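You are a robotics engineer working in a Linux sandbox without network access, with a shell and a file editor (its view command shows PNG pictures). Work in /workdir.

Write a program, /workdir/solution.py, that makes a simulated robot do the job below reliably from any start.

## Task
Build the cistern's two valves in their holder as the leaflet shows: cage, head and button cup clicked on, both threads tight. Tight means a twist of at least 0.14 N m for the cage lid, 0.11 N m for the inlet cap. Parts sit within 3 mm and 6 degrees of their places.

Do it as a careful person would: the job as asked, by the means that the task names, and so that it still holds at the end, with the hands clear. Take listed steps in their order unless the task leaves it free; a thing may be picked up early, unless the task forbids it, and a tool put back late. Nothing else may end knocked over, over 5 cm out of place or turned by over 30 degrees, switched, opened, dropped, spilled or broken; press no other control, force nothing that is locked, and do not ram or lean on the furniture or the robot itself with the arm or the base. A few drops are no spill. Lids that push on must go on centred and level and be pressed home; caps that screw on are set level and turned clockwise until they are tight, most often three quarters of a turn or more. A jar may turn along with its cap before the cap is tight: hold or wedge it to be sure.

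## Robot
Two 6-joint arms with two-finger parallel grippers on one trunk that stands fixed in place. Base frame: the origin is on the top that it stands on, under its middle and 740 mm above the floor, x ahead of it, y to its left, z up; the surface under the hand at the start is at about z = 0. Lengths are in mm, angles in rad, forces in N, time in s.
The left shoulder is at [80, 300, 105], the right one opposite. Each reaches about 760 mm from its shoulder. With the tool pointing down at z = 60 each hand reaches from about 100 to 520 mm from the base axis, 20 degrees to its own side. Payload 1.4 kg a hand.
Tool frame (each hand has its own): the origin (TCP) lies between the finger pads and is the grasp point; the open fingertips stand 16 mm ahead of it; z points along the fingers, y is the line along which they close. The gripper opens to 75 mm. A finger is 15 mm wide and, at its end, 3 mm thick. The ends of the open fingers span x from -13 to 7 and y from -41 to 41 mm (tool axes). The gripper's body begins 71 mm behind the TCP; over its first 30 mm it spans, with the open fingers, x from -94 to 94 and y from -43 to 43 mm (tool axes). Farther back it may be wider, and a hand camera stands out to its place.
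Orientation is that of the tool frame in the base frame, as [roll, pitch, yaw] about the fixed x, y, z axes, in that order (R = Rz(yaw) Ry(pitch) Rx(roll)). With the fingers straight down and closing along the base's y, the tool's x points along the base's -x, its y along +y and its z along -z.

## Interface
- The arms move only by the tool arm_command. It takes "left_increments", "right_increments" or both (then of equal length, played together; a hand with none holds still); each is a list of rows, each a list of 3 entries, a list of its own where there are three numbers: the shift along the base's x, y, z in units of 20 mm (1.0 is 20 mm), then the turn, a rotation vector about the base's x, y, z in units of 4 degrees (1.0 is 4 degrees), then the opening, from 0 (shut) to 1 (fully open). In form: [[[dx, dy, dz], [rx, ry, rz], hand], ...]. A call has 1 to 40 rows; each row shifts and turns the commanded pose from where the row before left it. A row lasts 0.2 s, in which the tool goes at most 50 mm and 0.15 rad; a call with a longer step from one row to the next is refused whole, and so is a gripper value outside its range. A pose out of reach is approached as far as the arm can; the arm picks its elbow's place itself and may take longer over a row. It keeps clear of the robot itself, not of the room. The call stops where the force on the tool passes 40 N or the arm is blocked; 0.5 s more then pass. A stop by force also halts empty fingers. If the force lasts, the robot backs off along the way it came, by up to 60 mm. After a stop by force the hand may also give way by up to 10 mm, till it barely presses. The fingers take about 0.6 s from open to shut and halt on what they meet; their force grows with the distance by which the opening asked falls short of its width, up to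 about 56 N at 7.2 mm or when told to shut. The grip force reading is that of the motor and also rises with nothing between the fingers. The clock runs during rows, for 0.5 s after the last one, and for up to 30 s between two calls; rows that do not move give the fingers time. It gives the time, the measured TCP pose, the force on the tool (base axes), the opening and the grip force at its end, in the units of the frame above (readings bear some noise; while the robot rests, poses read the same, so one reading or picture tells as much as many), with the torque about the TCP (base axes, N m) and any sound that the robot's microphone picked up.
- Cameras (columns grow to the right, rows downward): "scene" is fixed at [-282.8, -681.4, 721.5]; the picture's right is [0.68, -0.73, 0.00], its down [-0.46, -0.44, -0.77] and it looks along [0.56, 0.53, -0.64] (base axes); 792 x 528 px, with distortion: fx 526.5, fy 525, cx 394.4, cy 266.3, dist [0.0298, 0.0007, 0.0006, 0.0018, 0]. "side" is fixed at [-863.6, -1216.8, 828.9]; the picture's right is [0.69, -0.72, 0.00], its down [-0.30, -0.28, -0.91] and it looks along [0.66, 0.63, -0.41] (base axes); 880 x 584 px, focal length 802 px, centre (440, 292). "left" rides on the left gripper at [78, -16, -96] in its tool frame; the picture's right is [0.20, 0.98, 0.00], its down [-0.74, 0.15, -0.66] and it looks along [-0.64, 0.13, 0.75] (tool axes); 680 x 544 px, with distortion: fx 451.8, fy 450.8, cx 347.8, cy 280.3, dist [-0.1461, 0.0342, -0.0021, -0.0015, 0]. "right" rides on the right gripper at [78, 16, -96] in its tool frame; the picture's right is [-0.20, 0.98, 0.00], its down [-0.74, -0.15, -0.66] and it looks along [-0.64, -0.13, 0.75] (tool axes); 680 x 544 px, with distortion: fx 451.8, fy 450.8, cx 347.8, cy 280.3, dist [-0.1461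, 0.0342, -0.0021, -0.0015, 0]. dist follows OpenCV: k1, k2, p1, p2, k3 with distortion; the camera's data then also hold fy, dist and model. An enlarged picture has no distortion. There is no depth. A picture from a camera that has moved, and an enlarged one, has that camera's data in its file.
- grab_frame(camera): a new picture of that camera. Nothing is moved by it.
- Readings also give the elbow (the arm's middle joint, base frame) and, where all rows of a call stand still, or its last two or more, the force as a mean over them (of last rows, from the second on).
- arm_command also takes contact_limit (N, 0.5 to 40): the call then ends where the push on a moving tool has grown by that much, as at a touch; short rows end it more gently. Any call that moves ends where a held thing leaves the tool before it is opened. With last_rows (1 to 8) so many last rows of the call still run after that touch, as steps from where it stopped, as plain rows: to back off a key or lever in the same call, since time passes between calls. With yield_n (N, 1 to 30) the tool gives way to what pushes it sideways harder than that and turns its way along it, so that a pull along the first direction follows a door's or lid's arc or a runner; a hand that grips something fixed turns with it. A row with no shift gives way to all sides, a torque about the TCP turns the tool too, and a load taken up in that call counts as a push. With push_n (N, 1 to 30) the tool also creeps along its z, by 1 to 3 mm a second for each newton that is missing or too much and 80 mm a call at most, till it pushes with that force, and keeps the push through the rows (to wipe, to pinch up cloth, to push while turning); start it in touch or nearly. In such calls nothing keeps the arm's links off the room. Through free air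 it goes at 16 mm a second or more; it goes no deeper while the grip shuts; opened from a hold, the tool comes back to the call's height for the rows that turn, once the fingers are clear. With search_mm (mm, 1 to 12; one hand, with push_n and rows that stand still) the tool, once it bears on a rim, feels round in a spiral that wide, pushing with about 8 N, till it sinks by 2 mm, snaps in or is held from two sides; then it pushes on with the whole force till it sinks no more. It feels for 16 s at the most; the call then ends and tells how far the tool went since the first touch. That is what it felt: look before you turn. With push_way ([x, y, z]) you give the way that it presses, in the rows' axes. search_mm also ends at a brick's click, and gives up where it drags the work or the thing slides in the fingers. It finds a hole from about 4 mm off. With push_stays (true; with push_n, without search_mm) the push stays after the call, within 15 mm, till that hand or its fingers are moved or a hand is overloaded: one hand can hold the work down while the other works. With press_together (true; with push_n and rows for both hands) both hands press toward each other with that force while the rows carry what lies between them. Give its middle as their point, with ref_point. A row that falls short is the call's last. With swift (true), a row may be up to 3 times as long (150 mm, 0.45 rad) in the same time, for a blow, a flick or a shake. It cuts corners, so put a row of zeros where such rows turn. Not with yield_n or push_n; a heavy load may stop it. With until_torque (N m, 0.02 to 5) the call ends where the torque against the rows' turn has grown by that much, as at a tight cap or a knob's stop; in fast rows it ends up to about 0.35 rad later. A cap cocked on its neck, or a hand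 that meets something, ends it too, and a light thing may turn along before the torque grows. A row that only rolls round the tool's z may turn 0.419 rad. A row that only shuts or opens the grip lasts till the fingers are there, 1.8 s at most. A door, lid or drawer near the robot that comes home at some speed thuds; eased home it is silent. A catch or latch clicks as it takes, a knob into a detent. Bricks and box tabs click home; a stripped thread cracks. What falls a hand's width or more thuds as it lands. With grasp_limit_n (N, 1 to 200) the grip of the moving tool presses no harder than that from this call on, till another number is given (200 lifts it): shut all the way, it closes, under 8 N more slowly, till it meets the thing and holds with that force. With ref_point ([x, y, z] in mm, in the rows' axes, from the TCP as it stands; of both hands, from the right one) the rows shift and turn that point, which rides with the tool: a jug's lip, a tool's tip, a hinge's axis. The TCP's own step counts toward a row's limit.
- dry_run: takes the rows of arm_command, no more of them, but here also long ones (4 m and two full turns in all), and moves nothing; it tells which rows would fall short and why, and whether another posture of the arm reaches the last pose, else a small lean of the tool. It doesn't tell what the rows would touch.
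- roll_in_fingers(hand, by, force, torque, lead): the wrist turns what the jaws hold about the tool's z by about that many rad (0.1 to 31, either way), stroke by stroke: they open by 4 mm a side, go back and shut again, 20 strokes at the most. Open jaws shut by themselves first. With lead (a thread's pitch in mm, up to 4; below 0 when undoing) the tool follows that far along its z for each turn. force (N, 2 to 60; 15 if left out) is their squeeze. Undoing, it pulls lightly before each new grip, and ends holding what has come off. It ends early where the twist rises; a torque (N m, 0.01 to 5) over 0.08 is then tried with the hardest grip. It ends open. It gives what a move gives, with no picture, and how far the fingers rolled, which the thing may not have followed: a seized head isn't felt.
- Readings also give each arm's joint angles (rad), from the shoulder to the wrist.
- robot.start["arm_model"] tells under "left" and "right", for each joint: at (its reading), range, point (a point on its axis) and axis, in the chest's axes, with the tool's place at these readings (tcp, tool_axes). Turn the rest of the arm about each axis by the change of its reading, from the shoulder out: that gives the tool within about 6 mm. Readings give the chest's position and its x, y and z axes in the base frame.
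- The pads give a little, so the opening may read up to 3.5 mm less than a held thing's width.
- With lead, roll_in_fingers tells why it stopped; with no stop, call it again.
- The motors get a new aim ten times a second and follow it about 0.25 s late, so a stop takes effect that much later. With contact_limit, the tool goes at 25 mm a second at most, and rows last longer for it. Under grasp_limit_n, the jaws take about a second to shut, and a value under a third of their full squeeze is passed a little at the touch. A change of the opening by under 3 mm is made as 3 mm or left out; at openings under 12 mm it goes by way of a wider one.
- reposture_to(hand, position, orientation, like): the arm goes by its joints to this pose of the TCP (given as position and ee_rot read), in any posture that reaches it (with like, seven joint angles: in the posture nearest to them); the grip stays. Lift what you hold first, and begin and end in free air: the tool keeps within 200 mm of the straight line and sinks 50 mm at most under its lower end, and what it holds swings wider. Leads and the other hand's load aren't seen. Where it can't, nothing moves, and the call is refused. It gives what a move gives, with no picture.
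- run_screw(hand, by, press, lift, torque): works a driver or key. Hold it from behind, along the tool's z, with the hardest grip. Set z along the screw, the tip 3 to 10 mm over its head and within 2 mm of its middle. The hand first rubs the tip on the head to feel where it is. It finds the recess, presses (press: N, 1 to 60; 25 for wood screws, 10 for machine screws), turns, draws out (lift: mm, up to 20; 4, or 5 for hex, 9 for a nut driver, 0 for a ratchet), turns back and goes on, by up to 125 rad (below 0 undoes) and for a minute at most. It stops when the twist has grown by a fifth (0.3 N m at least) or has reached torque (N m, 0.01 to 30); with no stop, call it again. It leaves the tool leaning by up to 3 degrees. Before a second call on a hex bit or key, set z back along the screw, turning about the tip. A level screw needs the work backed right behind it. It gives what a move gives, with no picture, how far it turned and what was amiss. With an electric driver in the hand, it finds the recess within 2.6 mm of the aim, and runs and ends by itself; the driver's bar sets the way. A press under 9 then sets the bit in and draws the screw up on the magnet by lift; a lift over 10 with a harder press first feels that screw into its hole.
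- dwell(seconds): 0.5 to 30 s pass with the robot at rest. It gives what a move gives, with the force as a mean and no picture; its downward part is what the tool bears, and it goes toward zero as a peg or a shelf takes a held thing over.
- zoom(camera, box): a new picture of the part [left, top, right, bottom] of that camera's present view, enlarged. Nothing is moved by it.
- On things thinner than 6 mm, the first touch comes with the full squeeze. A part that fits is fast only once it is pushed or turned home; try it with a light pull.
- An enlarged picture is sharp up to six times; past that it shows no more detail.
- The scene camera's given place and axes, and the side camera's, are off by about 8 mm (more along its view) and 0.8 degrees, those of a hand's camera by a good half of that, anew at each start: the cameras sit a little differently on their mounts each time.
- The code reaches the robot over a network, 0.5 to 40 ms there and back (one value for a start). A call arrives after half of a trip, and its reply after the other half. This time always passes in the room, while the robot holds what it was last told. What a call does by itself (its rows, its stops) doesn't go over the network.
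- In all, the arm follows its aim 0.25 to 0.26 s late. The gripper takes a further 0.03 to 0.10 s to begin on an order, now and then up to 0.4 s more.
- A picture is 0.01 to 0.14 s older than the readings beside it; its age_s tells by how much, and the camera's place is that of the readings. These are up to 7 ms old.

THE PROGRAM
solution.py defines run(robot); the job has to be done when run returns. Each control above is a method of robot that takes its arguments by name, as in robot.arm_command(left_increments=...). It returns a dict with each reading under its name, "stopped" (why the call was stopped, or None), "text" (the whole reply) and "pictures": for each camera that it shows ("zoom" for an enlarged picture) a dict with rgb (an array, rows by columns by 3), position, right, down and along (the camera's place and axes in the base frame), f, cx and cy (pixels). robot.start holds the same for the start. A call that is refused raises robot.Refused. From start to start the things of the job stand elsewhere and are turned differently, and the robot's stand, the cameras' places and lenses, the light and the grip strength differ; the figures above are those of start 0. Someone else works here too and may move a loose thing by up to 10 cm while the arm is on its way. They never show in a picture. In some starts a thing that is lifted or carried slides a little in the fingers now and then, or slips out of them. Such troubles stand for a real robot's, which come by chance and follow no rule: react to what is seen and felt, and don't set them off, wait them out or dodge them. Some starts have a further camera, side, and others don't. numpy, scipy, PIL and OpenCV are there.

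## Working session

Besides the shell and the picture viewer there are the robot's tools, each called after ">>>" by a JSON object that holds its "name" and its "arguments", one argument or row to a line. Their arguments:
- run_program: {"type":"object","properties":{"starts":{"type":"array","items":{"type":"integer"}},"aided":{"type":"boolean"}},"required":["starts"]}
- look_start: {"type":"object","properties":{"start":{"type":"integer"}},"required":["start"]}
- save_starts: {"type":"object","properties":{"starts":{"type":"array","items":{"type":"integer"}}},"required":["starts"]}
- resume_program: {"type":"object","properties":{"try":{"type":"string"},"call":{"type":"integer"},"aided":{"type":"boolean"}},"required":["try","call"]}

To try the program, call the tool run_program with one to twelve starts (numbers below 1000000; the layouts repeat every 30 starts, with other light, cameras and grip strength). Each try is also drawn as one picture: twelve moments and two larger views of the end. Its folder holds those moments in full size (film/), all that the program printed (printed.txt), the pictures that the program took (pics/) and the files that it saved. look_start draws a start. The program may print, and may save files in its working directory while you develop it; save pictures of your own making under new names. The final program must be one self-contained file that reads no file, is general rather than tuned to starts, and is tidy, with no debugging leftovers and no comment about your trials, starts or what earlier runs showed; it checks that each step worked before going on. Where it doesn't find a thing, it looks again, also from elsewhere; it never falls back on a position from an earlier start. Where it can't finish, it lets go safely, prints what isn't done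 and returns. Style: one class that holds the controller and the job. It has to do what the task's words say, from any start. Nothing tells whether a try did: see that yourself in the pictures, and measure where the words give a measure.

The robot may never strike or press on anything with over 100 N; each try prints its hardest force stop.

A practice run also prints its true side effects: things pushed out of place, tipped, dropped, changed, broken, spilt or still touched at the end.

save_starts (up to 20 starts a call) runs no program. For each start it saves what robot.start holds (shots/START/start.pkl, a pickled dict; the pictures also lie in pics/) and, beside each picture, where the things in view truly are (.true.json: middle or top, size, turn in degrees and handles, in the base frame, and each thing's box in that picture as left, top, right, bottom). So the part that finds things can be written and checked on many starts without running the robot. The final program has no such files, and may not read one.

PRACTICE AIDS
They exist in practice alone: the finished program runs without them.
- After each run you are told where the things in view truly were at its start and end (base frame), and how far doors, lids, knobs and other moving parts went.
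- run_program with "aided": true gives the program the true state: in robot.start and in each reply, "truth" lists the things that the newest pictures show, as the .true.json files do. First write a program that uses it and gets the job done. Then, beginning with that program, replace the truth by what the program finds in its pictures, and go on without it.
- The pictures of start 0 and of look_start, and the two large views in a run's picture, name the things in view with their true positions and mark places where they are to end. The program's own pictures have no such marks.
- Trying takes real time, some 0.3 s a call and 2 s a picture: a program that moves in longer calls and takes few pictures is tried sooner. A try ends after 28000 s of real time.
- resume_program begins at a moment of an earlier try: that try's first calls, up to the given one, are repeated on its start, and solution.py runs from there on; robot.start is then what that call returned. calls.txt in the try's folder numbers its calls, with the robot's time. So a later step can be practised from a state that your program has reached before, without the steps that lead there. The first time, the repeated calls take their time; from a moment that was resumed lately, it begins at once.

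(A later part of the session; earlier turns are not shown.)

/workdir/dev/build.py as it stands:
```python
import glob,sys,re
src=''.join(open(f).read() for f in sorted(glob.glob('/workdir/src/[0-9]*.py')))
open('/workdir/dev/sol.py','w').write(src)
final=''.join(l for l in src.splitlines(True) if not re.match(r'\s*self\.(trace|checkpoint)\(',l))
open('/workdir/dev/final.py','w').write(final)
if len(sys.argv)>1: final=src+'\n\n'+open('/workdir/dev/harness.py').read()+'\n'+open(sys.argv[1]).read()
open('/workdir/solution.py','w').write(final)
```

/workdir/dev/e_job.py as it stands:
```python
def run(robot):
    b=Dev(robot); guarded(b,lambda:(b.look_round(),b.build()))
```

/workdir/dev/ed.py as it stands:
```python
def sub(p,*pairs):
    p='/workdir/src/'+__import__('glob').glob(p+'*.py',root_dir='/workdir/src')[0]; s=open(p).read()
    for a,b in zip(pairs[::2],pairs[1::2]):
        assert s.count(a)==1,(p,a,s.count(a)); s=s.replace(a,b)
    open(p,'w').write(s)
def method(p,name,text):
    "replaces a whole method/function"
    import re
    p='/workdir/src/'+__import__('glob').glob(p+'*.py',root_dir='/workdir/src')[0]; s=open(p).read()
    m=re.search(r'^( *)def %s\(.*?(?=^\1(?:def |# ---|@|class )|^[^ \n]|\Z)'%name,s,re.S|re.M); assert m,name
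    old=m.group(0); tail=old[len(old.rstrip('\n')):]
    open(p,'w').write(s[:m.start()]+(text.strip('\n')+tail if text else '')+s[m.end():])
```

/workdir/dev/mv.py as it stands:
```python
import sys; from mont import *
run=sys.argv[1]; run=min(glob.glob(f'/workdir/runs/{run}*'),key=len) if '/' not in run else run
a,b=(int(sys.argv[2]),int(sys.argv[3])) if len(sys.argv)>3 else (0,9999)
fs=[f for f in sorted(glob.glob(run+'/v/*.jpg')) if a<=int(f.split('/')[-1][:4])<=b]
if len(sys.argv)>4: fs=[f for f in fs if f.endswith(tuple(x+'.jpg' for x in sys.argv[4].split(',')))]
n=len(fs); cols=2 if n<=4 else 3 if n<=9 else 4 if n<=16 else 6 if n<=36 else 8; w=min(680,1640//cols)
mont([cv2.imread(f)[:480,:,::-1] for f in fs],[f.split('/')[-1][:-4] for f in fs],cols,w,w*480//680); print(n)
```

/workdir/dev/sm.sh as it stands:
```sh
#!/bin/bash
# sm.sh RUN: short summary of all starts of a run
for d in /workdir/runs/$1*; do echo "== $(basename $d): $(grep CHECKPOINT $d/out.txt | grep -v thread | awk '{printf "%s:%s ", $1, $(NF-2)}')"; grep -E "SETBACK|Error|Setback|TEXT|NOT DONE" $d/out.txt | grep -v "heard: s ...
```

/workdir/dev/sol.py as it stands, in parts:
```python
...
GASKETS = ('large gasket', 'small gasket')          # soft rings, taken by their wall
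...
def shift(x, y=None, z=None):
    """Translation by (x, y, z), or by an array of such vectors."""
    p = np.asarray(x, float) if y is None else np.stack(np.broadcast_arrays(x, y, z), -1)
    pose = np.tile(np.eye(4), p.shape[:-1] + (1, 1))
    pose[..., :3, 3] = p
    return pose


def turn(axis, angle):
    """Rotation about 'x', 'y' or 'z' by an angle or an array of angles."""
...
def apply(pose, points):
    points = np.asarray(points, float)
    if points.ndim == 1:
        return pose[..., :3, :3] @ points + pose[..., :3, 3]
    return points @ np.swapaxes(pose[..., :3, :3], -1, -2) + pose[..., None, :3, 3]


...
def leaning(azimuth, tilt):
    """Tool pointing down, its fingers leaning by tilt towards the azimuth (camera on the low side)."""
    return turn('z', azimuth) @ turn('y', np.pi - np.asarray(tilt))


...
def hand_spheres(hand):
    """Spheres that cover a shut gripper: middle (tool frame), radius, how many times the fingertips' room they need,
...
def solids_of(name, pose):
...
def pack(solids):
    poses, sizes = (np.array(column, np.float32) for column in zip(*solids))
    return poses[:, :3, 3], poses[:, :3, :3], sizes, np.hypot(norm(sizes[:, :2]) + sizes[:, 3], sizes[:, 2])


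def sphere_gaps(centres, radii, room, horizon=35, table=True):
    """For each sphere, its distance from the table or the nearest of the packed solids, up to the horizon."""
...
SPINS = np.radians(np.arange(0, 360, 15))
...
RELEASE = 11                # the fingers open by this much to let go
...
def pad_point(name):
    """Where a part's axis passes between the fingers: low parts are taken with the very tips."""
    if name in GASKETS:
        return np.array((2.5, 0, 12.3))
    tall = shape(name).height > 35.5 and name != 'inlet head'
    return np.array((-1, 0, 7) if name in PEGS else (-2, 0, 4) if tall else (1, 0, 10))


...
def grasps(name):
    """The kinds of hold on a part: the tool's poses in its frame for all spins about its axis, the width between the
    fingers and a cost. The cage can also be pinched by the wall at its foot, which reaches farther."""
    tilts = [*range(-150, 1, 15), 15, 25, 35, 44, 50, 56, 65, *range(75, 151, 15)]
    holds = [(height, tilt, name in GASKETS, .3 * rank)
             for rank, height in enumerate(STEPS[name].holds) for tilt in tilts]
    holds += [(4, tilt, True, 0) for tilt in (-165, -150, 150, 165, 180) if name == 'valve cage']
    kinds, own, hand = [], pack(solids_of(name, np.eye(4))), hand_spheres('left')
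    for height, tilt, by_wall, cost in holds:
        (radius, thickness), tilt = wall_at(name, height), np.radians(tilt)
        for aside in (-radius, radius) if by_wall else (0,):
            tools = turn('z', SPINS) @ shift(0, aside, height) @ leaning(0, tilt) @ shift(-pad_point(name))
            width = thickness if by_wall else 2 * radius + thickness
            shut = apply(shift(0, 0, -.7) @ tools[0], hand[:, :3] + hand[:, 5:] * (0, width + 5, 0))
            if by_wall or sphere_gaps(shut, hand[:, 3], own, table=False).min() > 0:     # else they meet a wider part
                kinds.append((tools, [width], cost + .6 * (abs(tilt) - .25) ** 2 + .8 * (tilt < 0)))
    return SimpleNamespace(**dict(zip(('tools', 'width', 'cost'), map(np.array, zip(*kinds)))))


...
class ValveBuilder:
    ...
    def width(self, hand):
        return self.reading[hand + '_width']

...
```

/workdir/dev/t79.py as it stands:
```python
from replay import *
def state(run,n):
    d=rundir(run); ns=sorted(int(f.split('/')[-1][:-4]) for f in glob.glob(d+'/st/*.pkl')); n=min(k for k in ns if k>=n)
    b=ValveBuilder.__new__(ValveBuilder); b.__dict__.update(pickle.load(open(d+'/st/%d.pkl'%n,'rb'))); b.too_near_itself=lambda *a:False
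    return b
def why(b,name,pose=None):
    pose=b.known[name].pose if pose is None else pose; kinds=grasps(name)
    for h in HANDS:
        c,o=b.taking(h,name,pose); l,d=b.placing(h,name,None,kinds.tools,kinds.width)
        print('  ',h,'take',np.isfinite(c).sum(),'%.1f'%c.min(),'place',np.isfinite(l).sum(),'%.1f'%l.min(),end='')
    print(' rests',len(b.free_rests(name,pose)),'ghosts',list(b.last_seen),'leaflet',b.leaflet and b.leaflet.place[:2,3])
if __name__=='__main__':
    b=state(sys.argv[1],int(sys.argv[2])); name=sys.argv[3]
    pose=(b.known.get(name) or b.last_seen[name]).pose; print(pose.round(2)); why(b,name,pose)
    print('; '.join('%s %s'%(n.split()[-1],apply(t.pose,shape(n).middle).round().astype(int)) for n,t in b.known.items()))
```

```bash
cd /workdir/dev; export OMP_NUM_THREADS=1; python - <<'EOF'
from ed import *
sub('3',"""        for aside in (-radius, radius) if by_wall else (0,):
            tools = turn('z', SPINS) @ shift(0, aside, height) @ leaning(0, tilt) @ shift(-pad_point(name))
""","""        ahead = np.clip(5 - 11 * tilt, 0, 5) * (name in GASKETS)        # or a finger's slanted back would not fit in
        for aside in (-radius, radius) if by_wall else (0,):
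            tools = turn('z', SPINS) @ shift(0, aside, height) @ leaning(0, tilt) @ shift((ahead, 0, 0) - pad_point(name))
""")
EOF
python build.py e_job.py; python t79.py 057_start164 80 'small gasket' | sed -n 5p; cat > t82.py <<'EOF'
from t79 import *
b=state('057_start164',80); h='right'
for name in GASKETS:
    kinds=grasps(name); hs=hand_spheres(h); own=pack(solids_of(name,np.eye(4)))
    for k in range(0,len(kinds.tools),2):
        t=kinds.tools[k,0]; tilt=np.degrees(np.arctan2(-t[2,0],-t[2,2]))
        if -20<tilt<50: print(name,round(tilt),[round(float(sphere_gaps(apply(t,hs[:,:3]+hs[:,5:]*(0,kinds.width[k,0]+e,0)),hs[:,3],own,table=False).min()),1) for e in (24,13,RELEASE,2)],end=' | ')
    print()
EOF
python t82.py; ./sm.sh 057 110 12 | grep -vE "^==|small gasket no" | head -0; grep -H "SETBACK" ../runs/057*/out.txt | grep -v "164" | sed 's/.*057_start//; s/\/out.txt//; s/SETBACK //' | cut -c1-70 | grep -E "no hand|set down|free|go on|nowhere|missed"
```

```text
   left take 0 inf place 0 inf   right take 13 0.4 place 214 0.1 rests 8 ghosts ['small gasket'] leaflet [156.5   4.5]
large gasket -15 [4.3, 1.7, 1.5, -0.5] | large gasket 0 [7.6, 5.0, 4.1, -0.3] | large gasket 15 [8.4, 4.5, 3.9, -0.1] | large gasket 25 [8.8, 4.6, 3.9, -0.5] | large gasket 35 [9.3, 4.9, 4.1, -0.2] | large gasket 44 [9.1, 5.4, 4.4, 0.6] | 
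small gasket -15 [0.9, 0.9, 0.9, -1.3] | small gasket 0 [3.2, 2.6, 2.0, -0.5] | small gasket 15 [3.2, 2.9, 2.4, -0.8] | small gasket 25 [3.1, 2.1, 1.4, -1.3] | small gasket 35 [3.6, 2.6, 2.0, -0.2] | small gasket 44 [4.0, 3.5, 3.0, 0.2] | 
126:84 inlet riser no hand can take it
139:134 valve seat there is no free place to look from
147:176 inlet riser it cannot be set down with this hold
147:179 inlet riser it cannot be set down with this hold
147:545 valve cage no hand can take it
148:39 large gasket there is no free path
148:160 valve seat it cannot be set down with this hold
148:163 valve seat it cannot be set down with this hold
160:363 inlet head the fingers missed it
161:176 inlet riser there is no free path
161:309 inlet riser it does not go on
161:432 inlet riser it does not go on
168:635 inlet cap it is nowhere to be seen
168:664 inlet cap it is nowhere to be seen
168:951 cage lid the fingers missed it
```

```bash
cd /workdir/dev; export OMP_NUM_THREADS=1; t() { awk -v a=$2 -v b=$3 '$1>=a && $1<=b' ../runs/057_start$1/out.txt | grep -v "lower" | cut -c1-${4:-130}; }; echo 126; t 126 82 90; echo 147; t 147 150 200; t 147 543 552; echo 148; t 148 140 182
```

```text
126
84 check 0.76 0.77
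84   off deg[ 0.6  0.4 -0. ] mm[-0.8  1.3  1.7]
84 CHECKPOINT small gasket t126 c19
84 forget inlet riser True
84 SETBACK inlet riser no hand can take it
87 DRY left hand would fall short: (row 7: the arm would meet the other arm; short by 20.0 mm and 0.175 rad; another 
87 plan inlet riser cost 5.6 left h71 t-75 open 50 rest (array([258., 208.]), array([-0.7, -0.7, -0.1]))
147
151  held r 0.82 lz 0.68 dg 0.0d 0.2 off 0.2d 1.2 0.8 7.0
154  held r 0.82 lz 0.68 dg 0.1d 0.1 off 0.2d 1.0 -0.1 7.0
159 down 2.10 0.00
163 check 0.72 0.78
163   off deg[0.3 0.4 0. ] mm[1.1 0.2 2. ]
163 CHECKPOINT small gasket t267 c29
163 plan inlet riser cost 7.4 right h72 t-90 open 50 rest (array([  34., -120.]), array([ 1. ,  0. , -0.1]))
174 gripped 25.00 26.20 40.60
176  held r 0.79 dg 4.1d 1.3 
176 SETBACK inlet riser it cannot be set down with this hold
179  held r 0.78 dg 2.5d 0.4 
179 SETBACK inlet riser it cannot be set down with this hold
182  held r 0.79 dg 0.8d 0.0 
187  held r 0.80 dg 3.6d 0.5 
195 plan inlet riser cost 7.2 right h67 t65 open 50 rest None
545 check 0.73 0.85
545   off deg[-0.6  0.6  0. ] mm[ 0.5  0.4 -0.2]
545 CHECKPOINT inlet head t658 c71
545 forget valve cage True
545 SETBACK valve cage no hand can take it
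547 plan valve cage cost 4.5 right h87 t90 open 75 rest None
148
146 gripped 9.00 10.20 37.60
148  held r 0.70 dg 0.7d 2.4 
154  held r 0.75 lz -1.00 dg 7.5d 19.2 off 5.4d 6.9 9.9 54.5
160  held r 0.86 lz 0.22 dg 6.9d 11.9 off 5.7d 2.9 5.9 49.1
160 SETBACK valve seat it cannot be set down with this hold
163  held r 0.82 dg 0.6d 1.0 
163 SETBACK valve seat it cannot be set down with this hold
166  held r 0.85 dg 0.8d 1.6 
171  held r 0.85 dg 7.2d 17.6 
181 plan valve seat cost 0.5 left h97 t50 open 34 rest None
```

```bash
cd /workdir/dev; t() { awk -v a=$2 -v b=$3 '$1>=a && $1<=b' ../runs/057_start$1/out.txt | grep -v "${5:-zzz}" | cut -c1-${4:-110}; }; t 161 95 520 120 "lower" | head -60; t 161 225 260 60 held | head -14
```

```text
98  held r 0.51 lz 0.53 dg 0.2d 0.1 off 0.4d -0.1 -0.4 6.0
102 down 1.44 0.00
106 check 0.65 0.73
106   off deg[-0.2 -0.5  0. ] mm[ 1.3 -0.6  1. ]
106 CHECKPOINT small gasket t165 c22
107 DRY right hand would fall short: row 9 (row 9: the arm would meet the robot's body; short by 32.0 mm and 0.0 rad; 
108 DRY right hand would fall short: row 9 (row 9: the arm would meet the robot's body; short by 36.0 mm and 0.0 rad; 
109 DRY right hand would fall short: row 9 (row 9: the arm would meet the robot's body; short by 12.0 mm and 0.0 rad; 
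110 DRY right hand would fall short: row 9 (row 9: the arm would meet the robot's body; short by 16.0 mm and 0.0 rad; 
111 plan inlet riser cost 7.3 right h70 t-60 open 50 rest None
118 gripped 24.80 26.20 34.90
120  held r 0.88 dg 0.2d 0.4 
126  held r 0.77 lz 0.73 dg 5.7d 0.8 off 1.4d 0.0 -3.7 53.8
133  held r 0.77 lz 0.77 dg 0.9d 0.2 off 0.1d -0.1 0.3 36.2
141  held r 0.78 lz 0.78 dg 0.1d 0.2 off 0.4d 0.8 0.8 29.1
149  held r 0.78 lz 0.78 dg 0.0d 0.2 off 0.4d 0.9 0.7 29.1
157  held r 0.78 lz 0.78 dg 0.1d 0.2 off 0.5d 1.0 0.6 29.0
167   press 11.97 -2.56 [-3.9 -0.8 15. ]
168   press 15.97 -3.18 [-0.9 -2.7 20.2]
170 down 0.40 0.00
171 TEXT right hand out of reach, approached as far as the arm can: row 1 (row 1: the arm can't take that pose from this
172 SETBACK inlet riser the arm cannot get there
176 SETBACK inlet riser there is no free path
183 plan inlet riser cost 1.4 right h117 t56 open 45 rest None
190 gripped 19.40 21.00 37.80
192  held r 0.30 dg 0.0d 0.0 
195  held r 0.25 lz 0.17 dg 0.0d 0.0 off 0.9d -2.5 -0.3 53.8
198  held r 0.24 lz 0.18 dg 0.0d 0.0 off 1.0d -2.5 -0.2 53.8
206  held r 0.23 lz 0.21 dg 0.0d 0.0 off 3.4d 16.1 1.8 48.5
214  held r 0.24 lz 0.21 dg 0.0d 0.0 off 3.9d 18.2 1.2 48.2
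222  held r 0.25 lz 0.25 dg 0.0d 0.0 off 3.9d 19.9 1.3 48.0
230  held r 0.27 lz 0.29 dg 0.0d 0.0 off 6.3d 30.8 1.2 47.4
238  held r 0.28 lz 0.28 dg 0.0d 0.0 off 6.1d 30.6 0.7 47.1
246  held r 0.25 lz 0.30 dg 0.0d 0.0 off 6.2d 30.6 0.2 47.1
255  held r 0.24 lz 0.25 dg 0.0d 0.0 off 1.1d 3.8 -5.8 49.9
258  held r 0.30 lz 0.25 dg 0.0d 0.0 off 0.6d 3.0 -3.5 50.2
266  held r 0.26 lz 0.26 dg 0.0d 0.0 off 3.5d 17.1 -1.4 48.1
274  held r 0.26 lz 0.26 dg 0.0d 0.0 off 3.8d 18.7 -1.0 48.0
282  held r 0.22 lz 0.26 dg 0.0d 0.0 off 4.0d 20.4 -1.2 47.8
290  held r 0.26 lz 0.22 dg 0.0d 0.0 off 5.9d 29.3 0.1 46.9
298  held r 0.26 lz 0.25 dg 0.0d 0.0 off 6.3d 31.2 0.5 47.0
306  held r 0.26 lz 0.22 dg 0.0d 0.0 off 6.5d 31.8 -0.5 46.8
309 SETBACK inlet riser it does not go on
312  held r 0.29 dg 0.0d 0.0 
318  held r 0.31 lz 0.21 dg 0.0d 0.0 off 1.2d 2.9 -6.1 49.8
321  held r 0.26 lz 0.20 dg 0.0d 0.0 off 1.3d -2.0 -3.9 50.1
329  held r 0.24 lz 0.33 dg 0.0d 0.0 off 3.6d 17.5 0.2 47.7
337  held r 0.26 lz 0.30 dg 0.0d 0.0 off 3.8d 19.0 -0.0 47.7
345  held r 0.26 lz 0.30 dg 0.0d 0.0 off 3.8d 18.8 0.6 47.6
353  held r 0.23 lz 0.30 dg 0.0d 0.0 off 6.1d 30.4 0.9 46.5
361  held r 0.26 lz 0.30 dg 0.0d 0.0 off 6.2d 30.7 0.4 46.5
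369  held r 0.25 lz 0.28 dg 0.0d 0.0 off 6.3d 31.2 0.0 46.6
378  held r 0.28 lz 0.21 dg 0.0d 0.0 off 0.9d 4.1 -5.1 49.0
381  held r 0.28 lz 0.22 dg 0.0d 0.0 off 0.9d 1.3 -4.2 49.6
389  held r 0.23 lz 0.32 dg 0.0d 0.0 off 3.5d 17.5 -0.8 47.4
397  held r 0.24 lz 0.32 dg 0.0d 0.0 off 3.7d 18.1 -0.9 47.6
405  held r 0.24 lz 0.28 dg 0.0d 0.0 off 3.7d 18.7 -1.5 47.5
413  held r 0.23 lz 0.25 dg 0.0d 0.0 off 6.0d 29.0 0.1 46.1
421  held r 0.24 lz 0.24 dg 0.0d 0.0 off 6.4d 30.7 -0.3 46.4
429  held r 0.23 lz 0.25 dg 0.0d 0.0 off 6.3d 31.0 -1.3 46.0
247   lower 0 [25.5 -2.4 48.3] 19.40
```

```bash
cd /workdir/dev; python mv.py 057_start161 172 215; sed -n '1,200p' ../runs/057_start161/out.txt | awk '$1==171' | cut -c1-330; awk '$1>=430 && $1<=620' ../runs/057_start161/out.txt | grep -v lower | cut -c1-90 | grep -v "held r 0.[23]" | head -30
```

```text
14
171 TEXT right hand out of reach, approached as far as the arm can: row 1 (row 1: the arm can't take that pose from this posture; short by 0.0 mm and 0.07 rad)
432 SETBACK inlet riser it does not go on
450 plan inlet riser cost 1.5 right h117 t56 open 45 rest None
452 forget inlet riser True
452 SETBACK inlet riser it does not look as expected
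455 forget inlet float False
460 check 0.11 0.19
460 askew 0.08 0.40
464 plan inlet riser cost 8.5 right h100 t120 open 45 rest (array([ 162., -452.]), array([
475 gripped 20.10 21.00 38.40
477  held r 0.65 dg 1.3d 0.9 
479  held r 0.69 dg 0.6d 0.6 
486 plan inlet riser cost 7.2 right h158 t90 open 45 rest None
496 gripped 20.10 21.00 34.60
498  held r 0.55 dg 0.3d 1.1 
499 TEXT stopped in row 11 (right hand): the held thing left the tool; the commanded pose 
500 SETBACK inlet riser stopped in row 11 (right hand): the held thing left the tool; the 
503 plan inlet riser cost 7.3 right h70 t120 open 50 rest (array([ 218., -512.]), array([-
511 gripped 24.80 26.20 34.50
513  held r 0.71 dg 2.9d 0.7 
518  held r 0.68 dg 0.4d 0.3 
528 plan inlet riser cost 4.8 right h117 t75 open 45 rest None
538 gripped 20.10 21.00 39.50
540  held r 0.94 dg 0.9d 1.6 
544  held r 0.90 lz 0.74 dg 8.3d 1.6 off 0.5d -0.2 1.4 54.6
547  held r 0.94 lz 0.73 dg 0.2d 1.0 off 0.8d -1.7 -1.6 54.2
552  held r 0.93 lz 0.76 dg 0.3d 0.4 off 0.2d -0.3 0.3 33.9
558  held r 0.92 lz 0.74 dg 1.1d 0.2 off 0.1d 0.2 0.0 25.1
564   press 4.50 -0.12 [ 0.9 -1.5  5.9]
565   press 8.50 -4.32 [-0.4 -0.6  6. ]
567 down 2.65 0.00
```

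View /workdir/pics/m1.png

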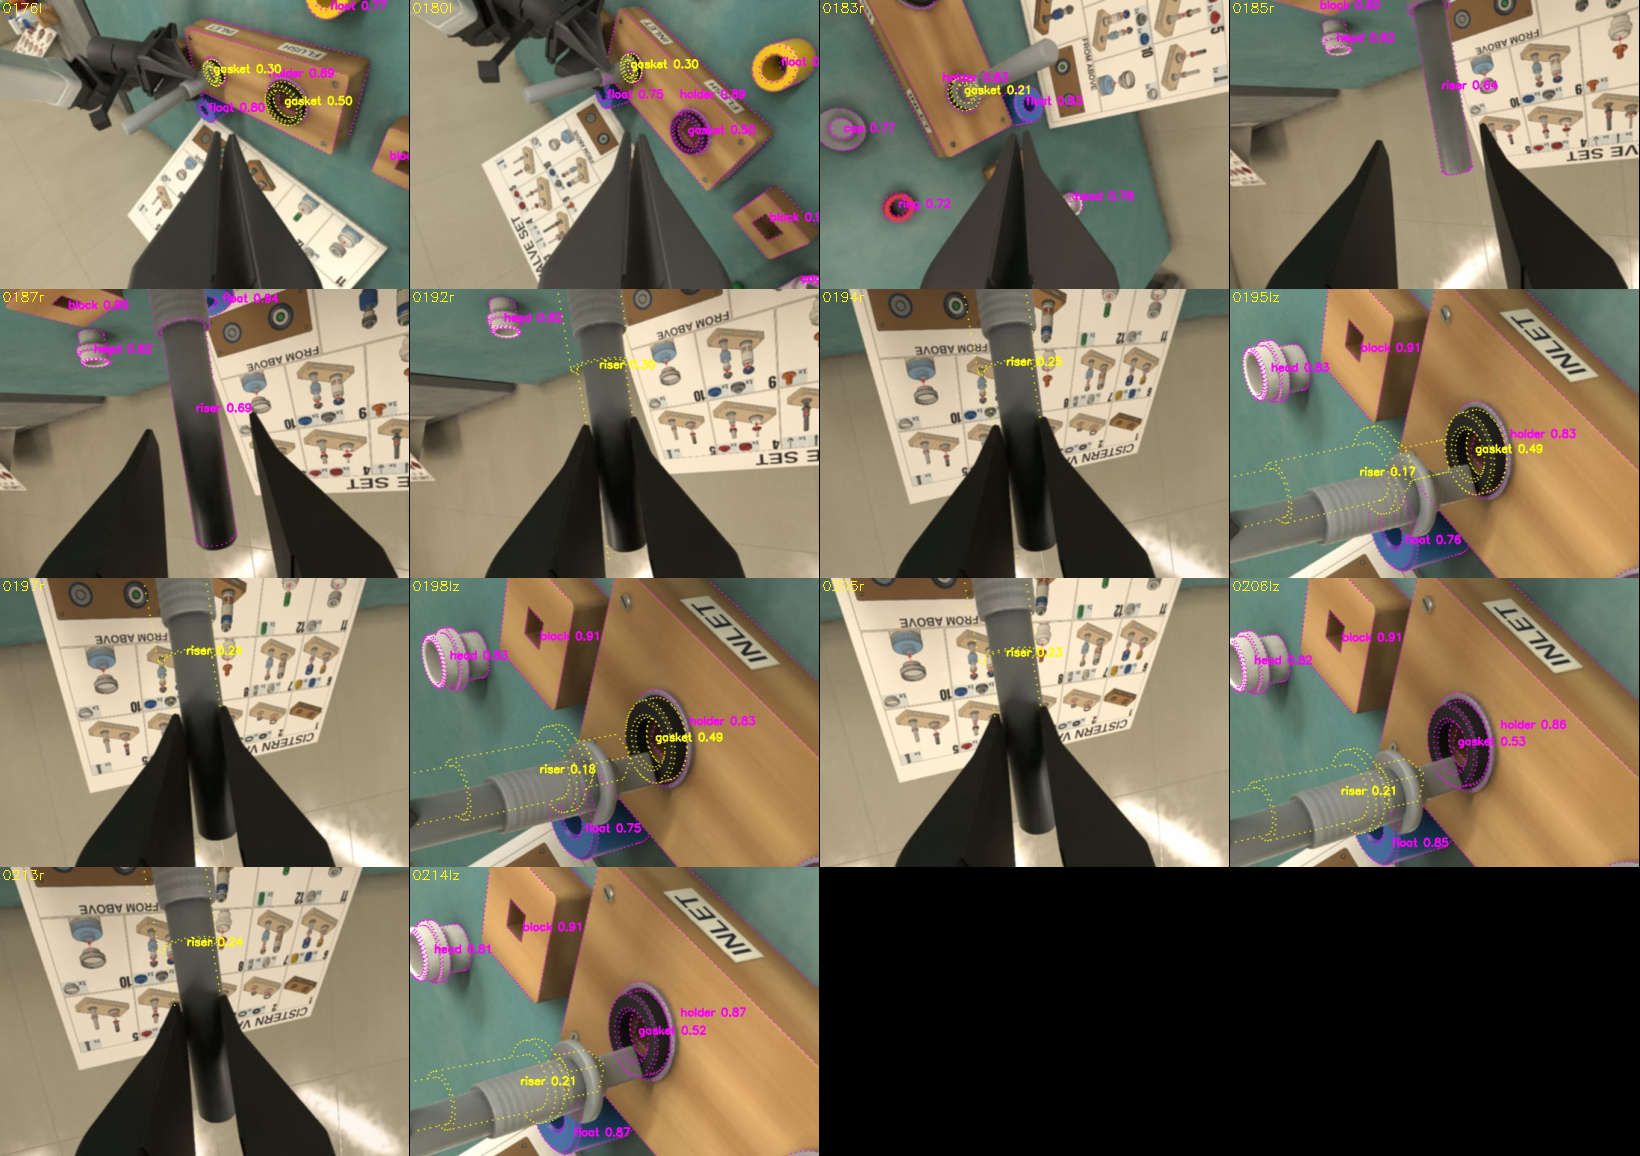

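```bash
cd /workdir; ls; ls src dev | head -150; wc -l src/*.py solution.py; awk 'length>120' solution.py | head
```

```text
dev
pics
runs
shots
sol_046.py
solution.py
src
src_052
src_054
src_bak_040
src_bak_044
src_bak_046
start0
dev:
__pycache__
arm1.py
arm2.py
ba.py
ba0.pkl
ba1.py
ba2.pkl
ba2.py
ba2cams.pkl
build.py
cr.py
e_body.py
e_dry.py
e_gasket.py
e_job.py
e_res.py
e_seal.py
e_show.py
e_survey.py
e_thr.py
ed.py
exp.py
feed.py
final.py
final_051.py
fing.pkl
fing.py
fr.py
harness.py
hv.py
kin.py
lg.py
lq.py
mont.py
mv.py
ov.py
prof2.py
prof3.py
refine.py
refine2.py
replay.py
res.sh
seal.py
seal2.py
sm.sh
smoke.py
sol.py
t1.py
t10.py
t11.py
t12.py
t13.py
t14.py
t15.py
t16.py
t17.py
t18.py
t19.py
t2.py
t20.py
t21.py
t3.py
t30.py
t4.py
t40.py
t41.py
t42.py
t43.py
t45.py
t46.py
t47.py
t48.py
t49.py
t5.py
t50.py
t51.py
t52.py
t53.py
t54.py
t55.py
t56.py
t6.py
t7.py
t70.py
t71.py
t72.py
t73.py
t74.py
t75.py
t76.py
t77.py
t78.py
t79.py
t8.py
t80.py
t81.py
t82.py
t9.py
truth.py
vis0.py

src:
1_base.py
2_shapes.py
3_more.py
4_core.py
5_see.py
6_plan.py
7_act.py
   342 src/1_base.py
   385 src/2_shapes.py
   216 src/3_more.py
   223 src/4_core.py
   604 src/5_see.py
   178 src/6_plan.py
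   536 src/7_act.py
  2550 solution.py
  5034 total
            tools = turn('z', SPINS) @ shift(0, aside, height) @ leaning(0, tilt) @ shift((ahead, 0, 0) - pad_point(name))
        self.trace('twists', name, len(self.twists[name]), np.median(self.twists[name][:25]), np.round(self.twists[name][-15:], 2).tolist())
        return 'cost %.1f %s h%.0f t%.0f open %.0f rest %s'%(x.cost,x.hand,(x.hold@shift(1,0,10))[2,3],np.degrees(np.arctan2(-x.hold[2,0],-x.hold[2,2])),x.opening,None if x.rest is None else (x.rest[:2,3].round(),x.rest[:3,2].round(1)))
            s.fastened=set(); s.twists={}; s.shunned={h:[] for h in HANDS}; s.boldness=0; s.unseen=np.full(len(CELLS),.05); s.hints=[]; s.decoys=[]; s.astray=set()
            s.robot=SimpleNamespace(start={**robot.start,'pictures':s.pics0},**{k:getattr(robot,k) for k in('arm_command','grab_frame','zoom','dwell','dry_run','Refused','reposture_to')})
        s.flush(); pickle.dump({k:v for k,v in s.__dict__.items() if k not in('robot','f','log','t0','pending','reading')}|{'reading':{k:v for k,v in s.reading.items() if k!='pictures'}},open('ck_%s.pkl'%tag.replace(' ','_'),'wb')); s.trace('CHECKPOINT',tag,'t%.0f c%.0f'%(s.reading['t'],time.process_time()-s.t0))
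        s.log.append(dict(n=s.n,control=control,args=k,aim={h:s.aim[h].copy() for h in HANDS},lead={h:s.lead[h].copy() for h in HANDS},where=[f.name for f in traceback.extract_stack()[-6:-1]],r={a:b for a,b in r.items() if a not in('pictures','truth')}))
        extra=[l for l in r['text'].split('\n') if not l.startswith(('stops so far','t:','left_','right_','chest','right joints','left joints'))]
        s.dump(); v=super().take_view(hand,around); v.n=s.n; v.tag=hand[0]+('z' if around is not None else ''); s.pending.append(v); return v
                cv2.putText(im,'%s %.2f'%(n.split()[-1],q),tuple(np.int32(f.uv.mean(0))),0,.6,col,2); txt.append('%s %.2f'%(n,q))
```

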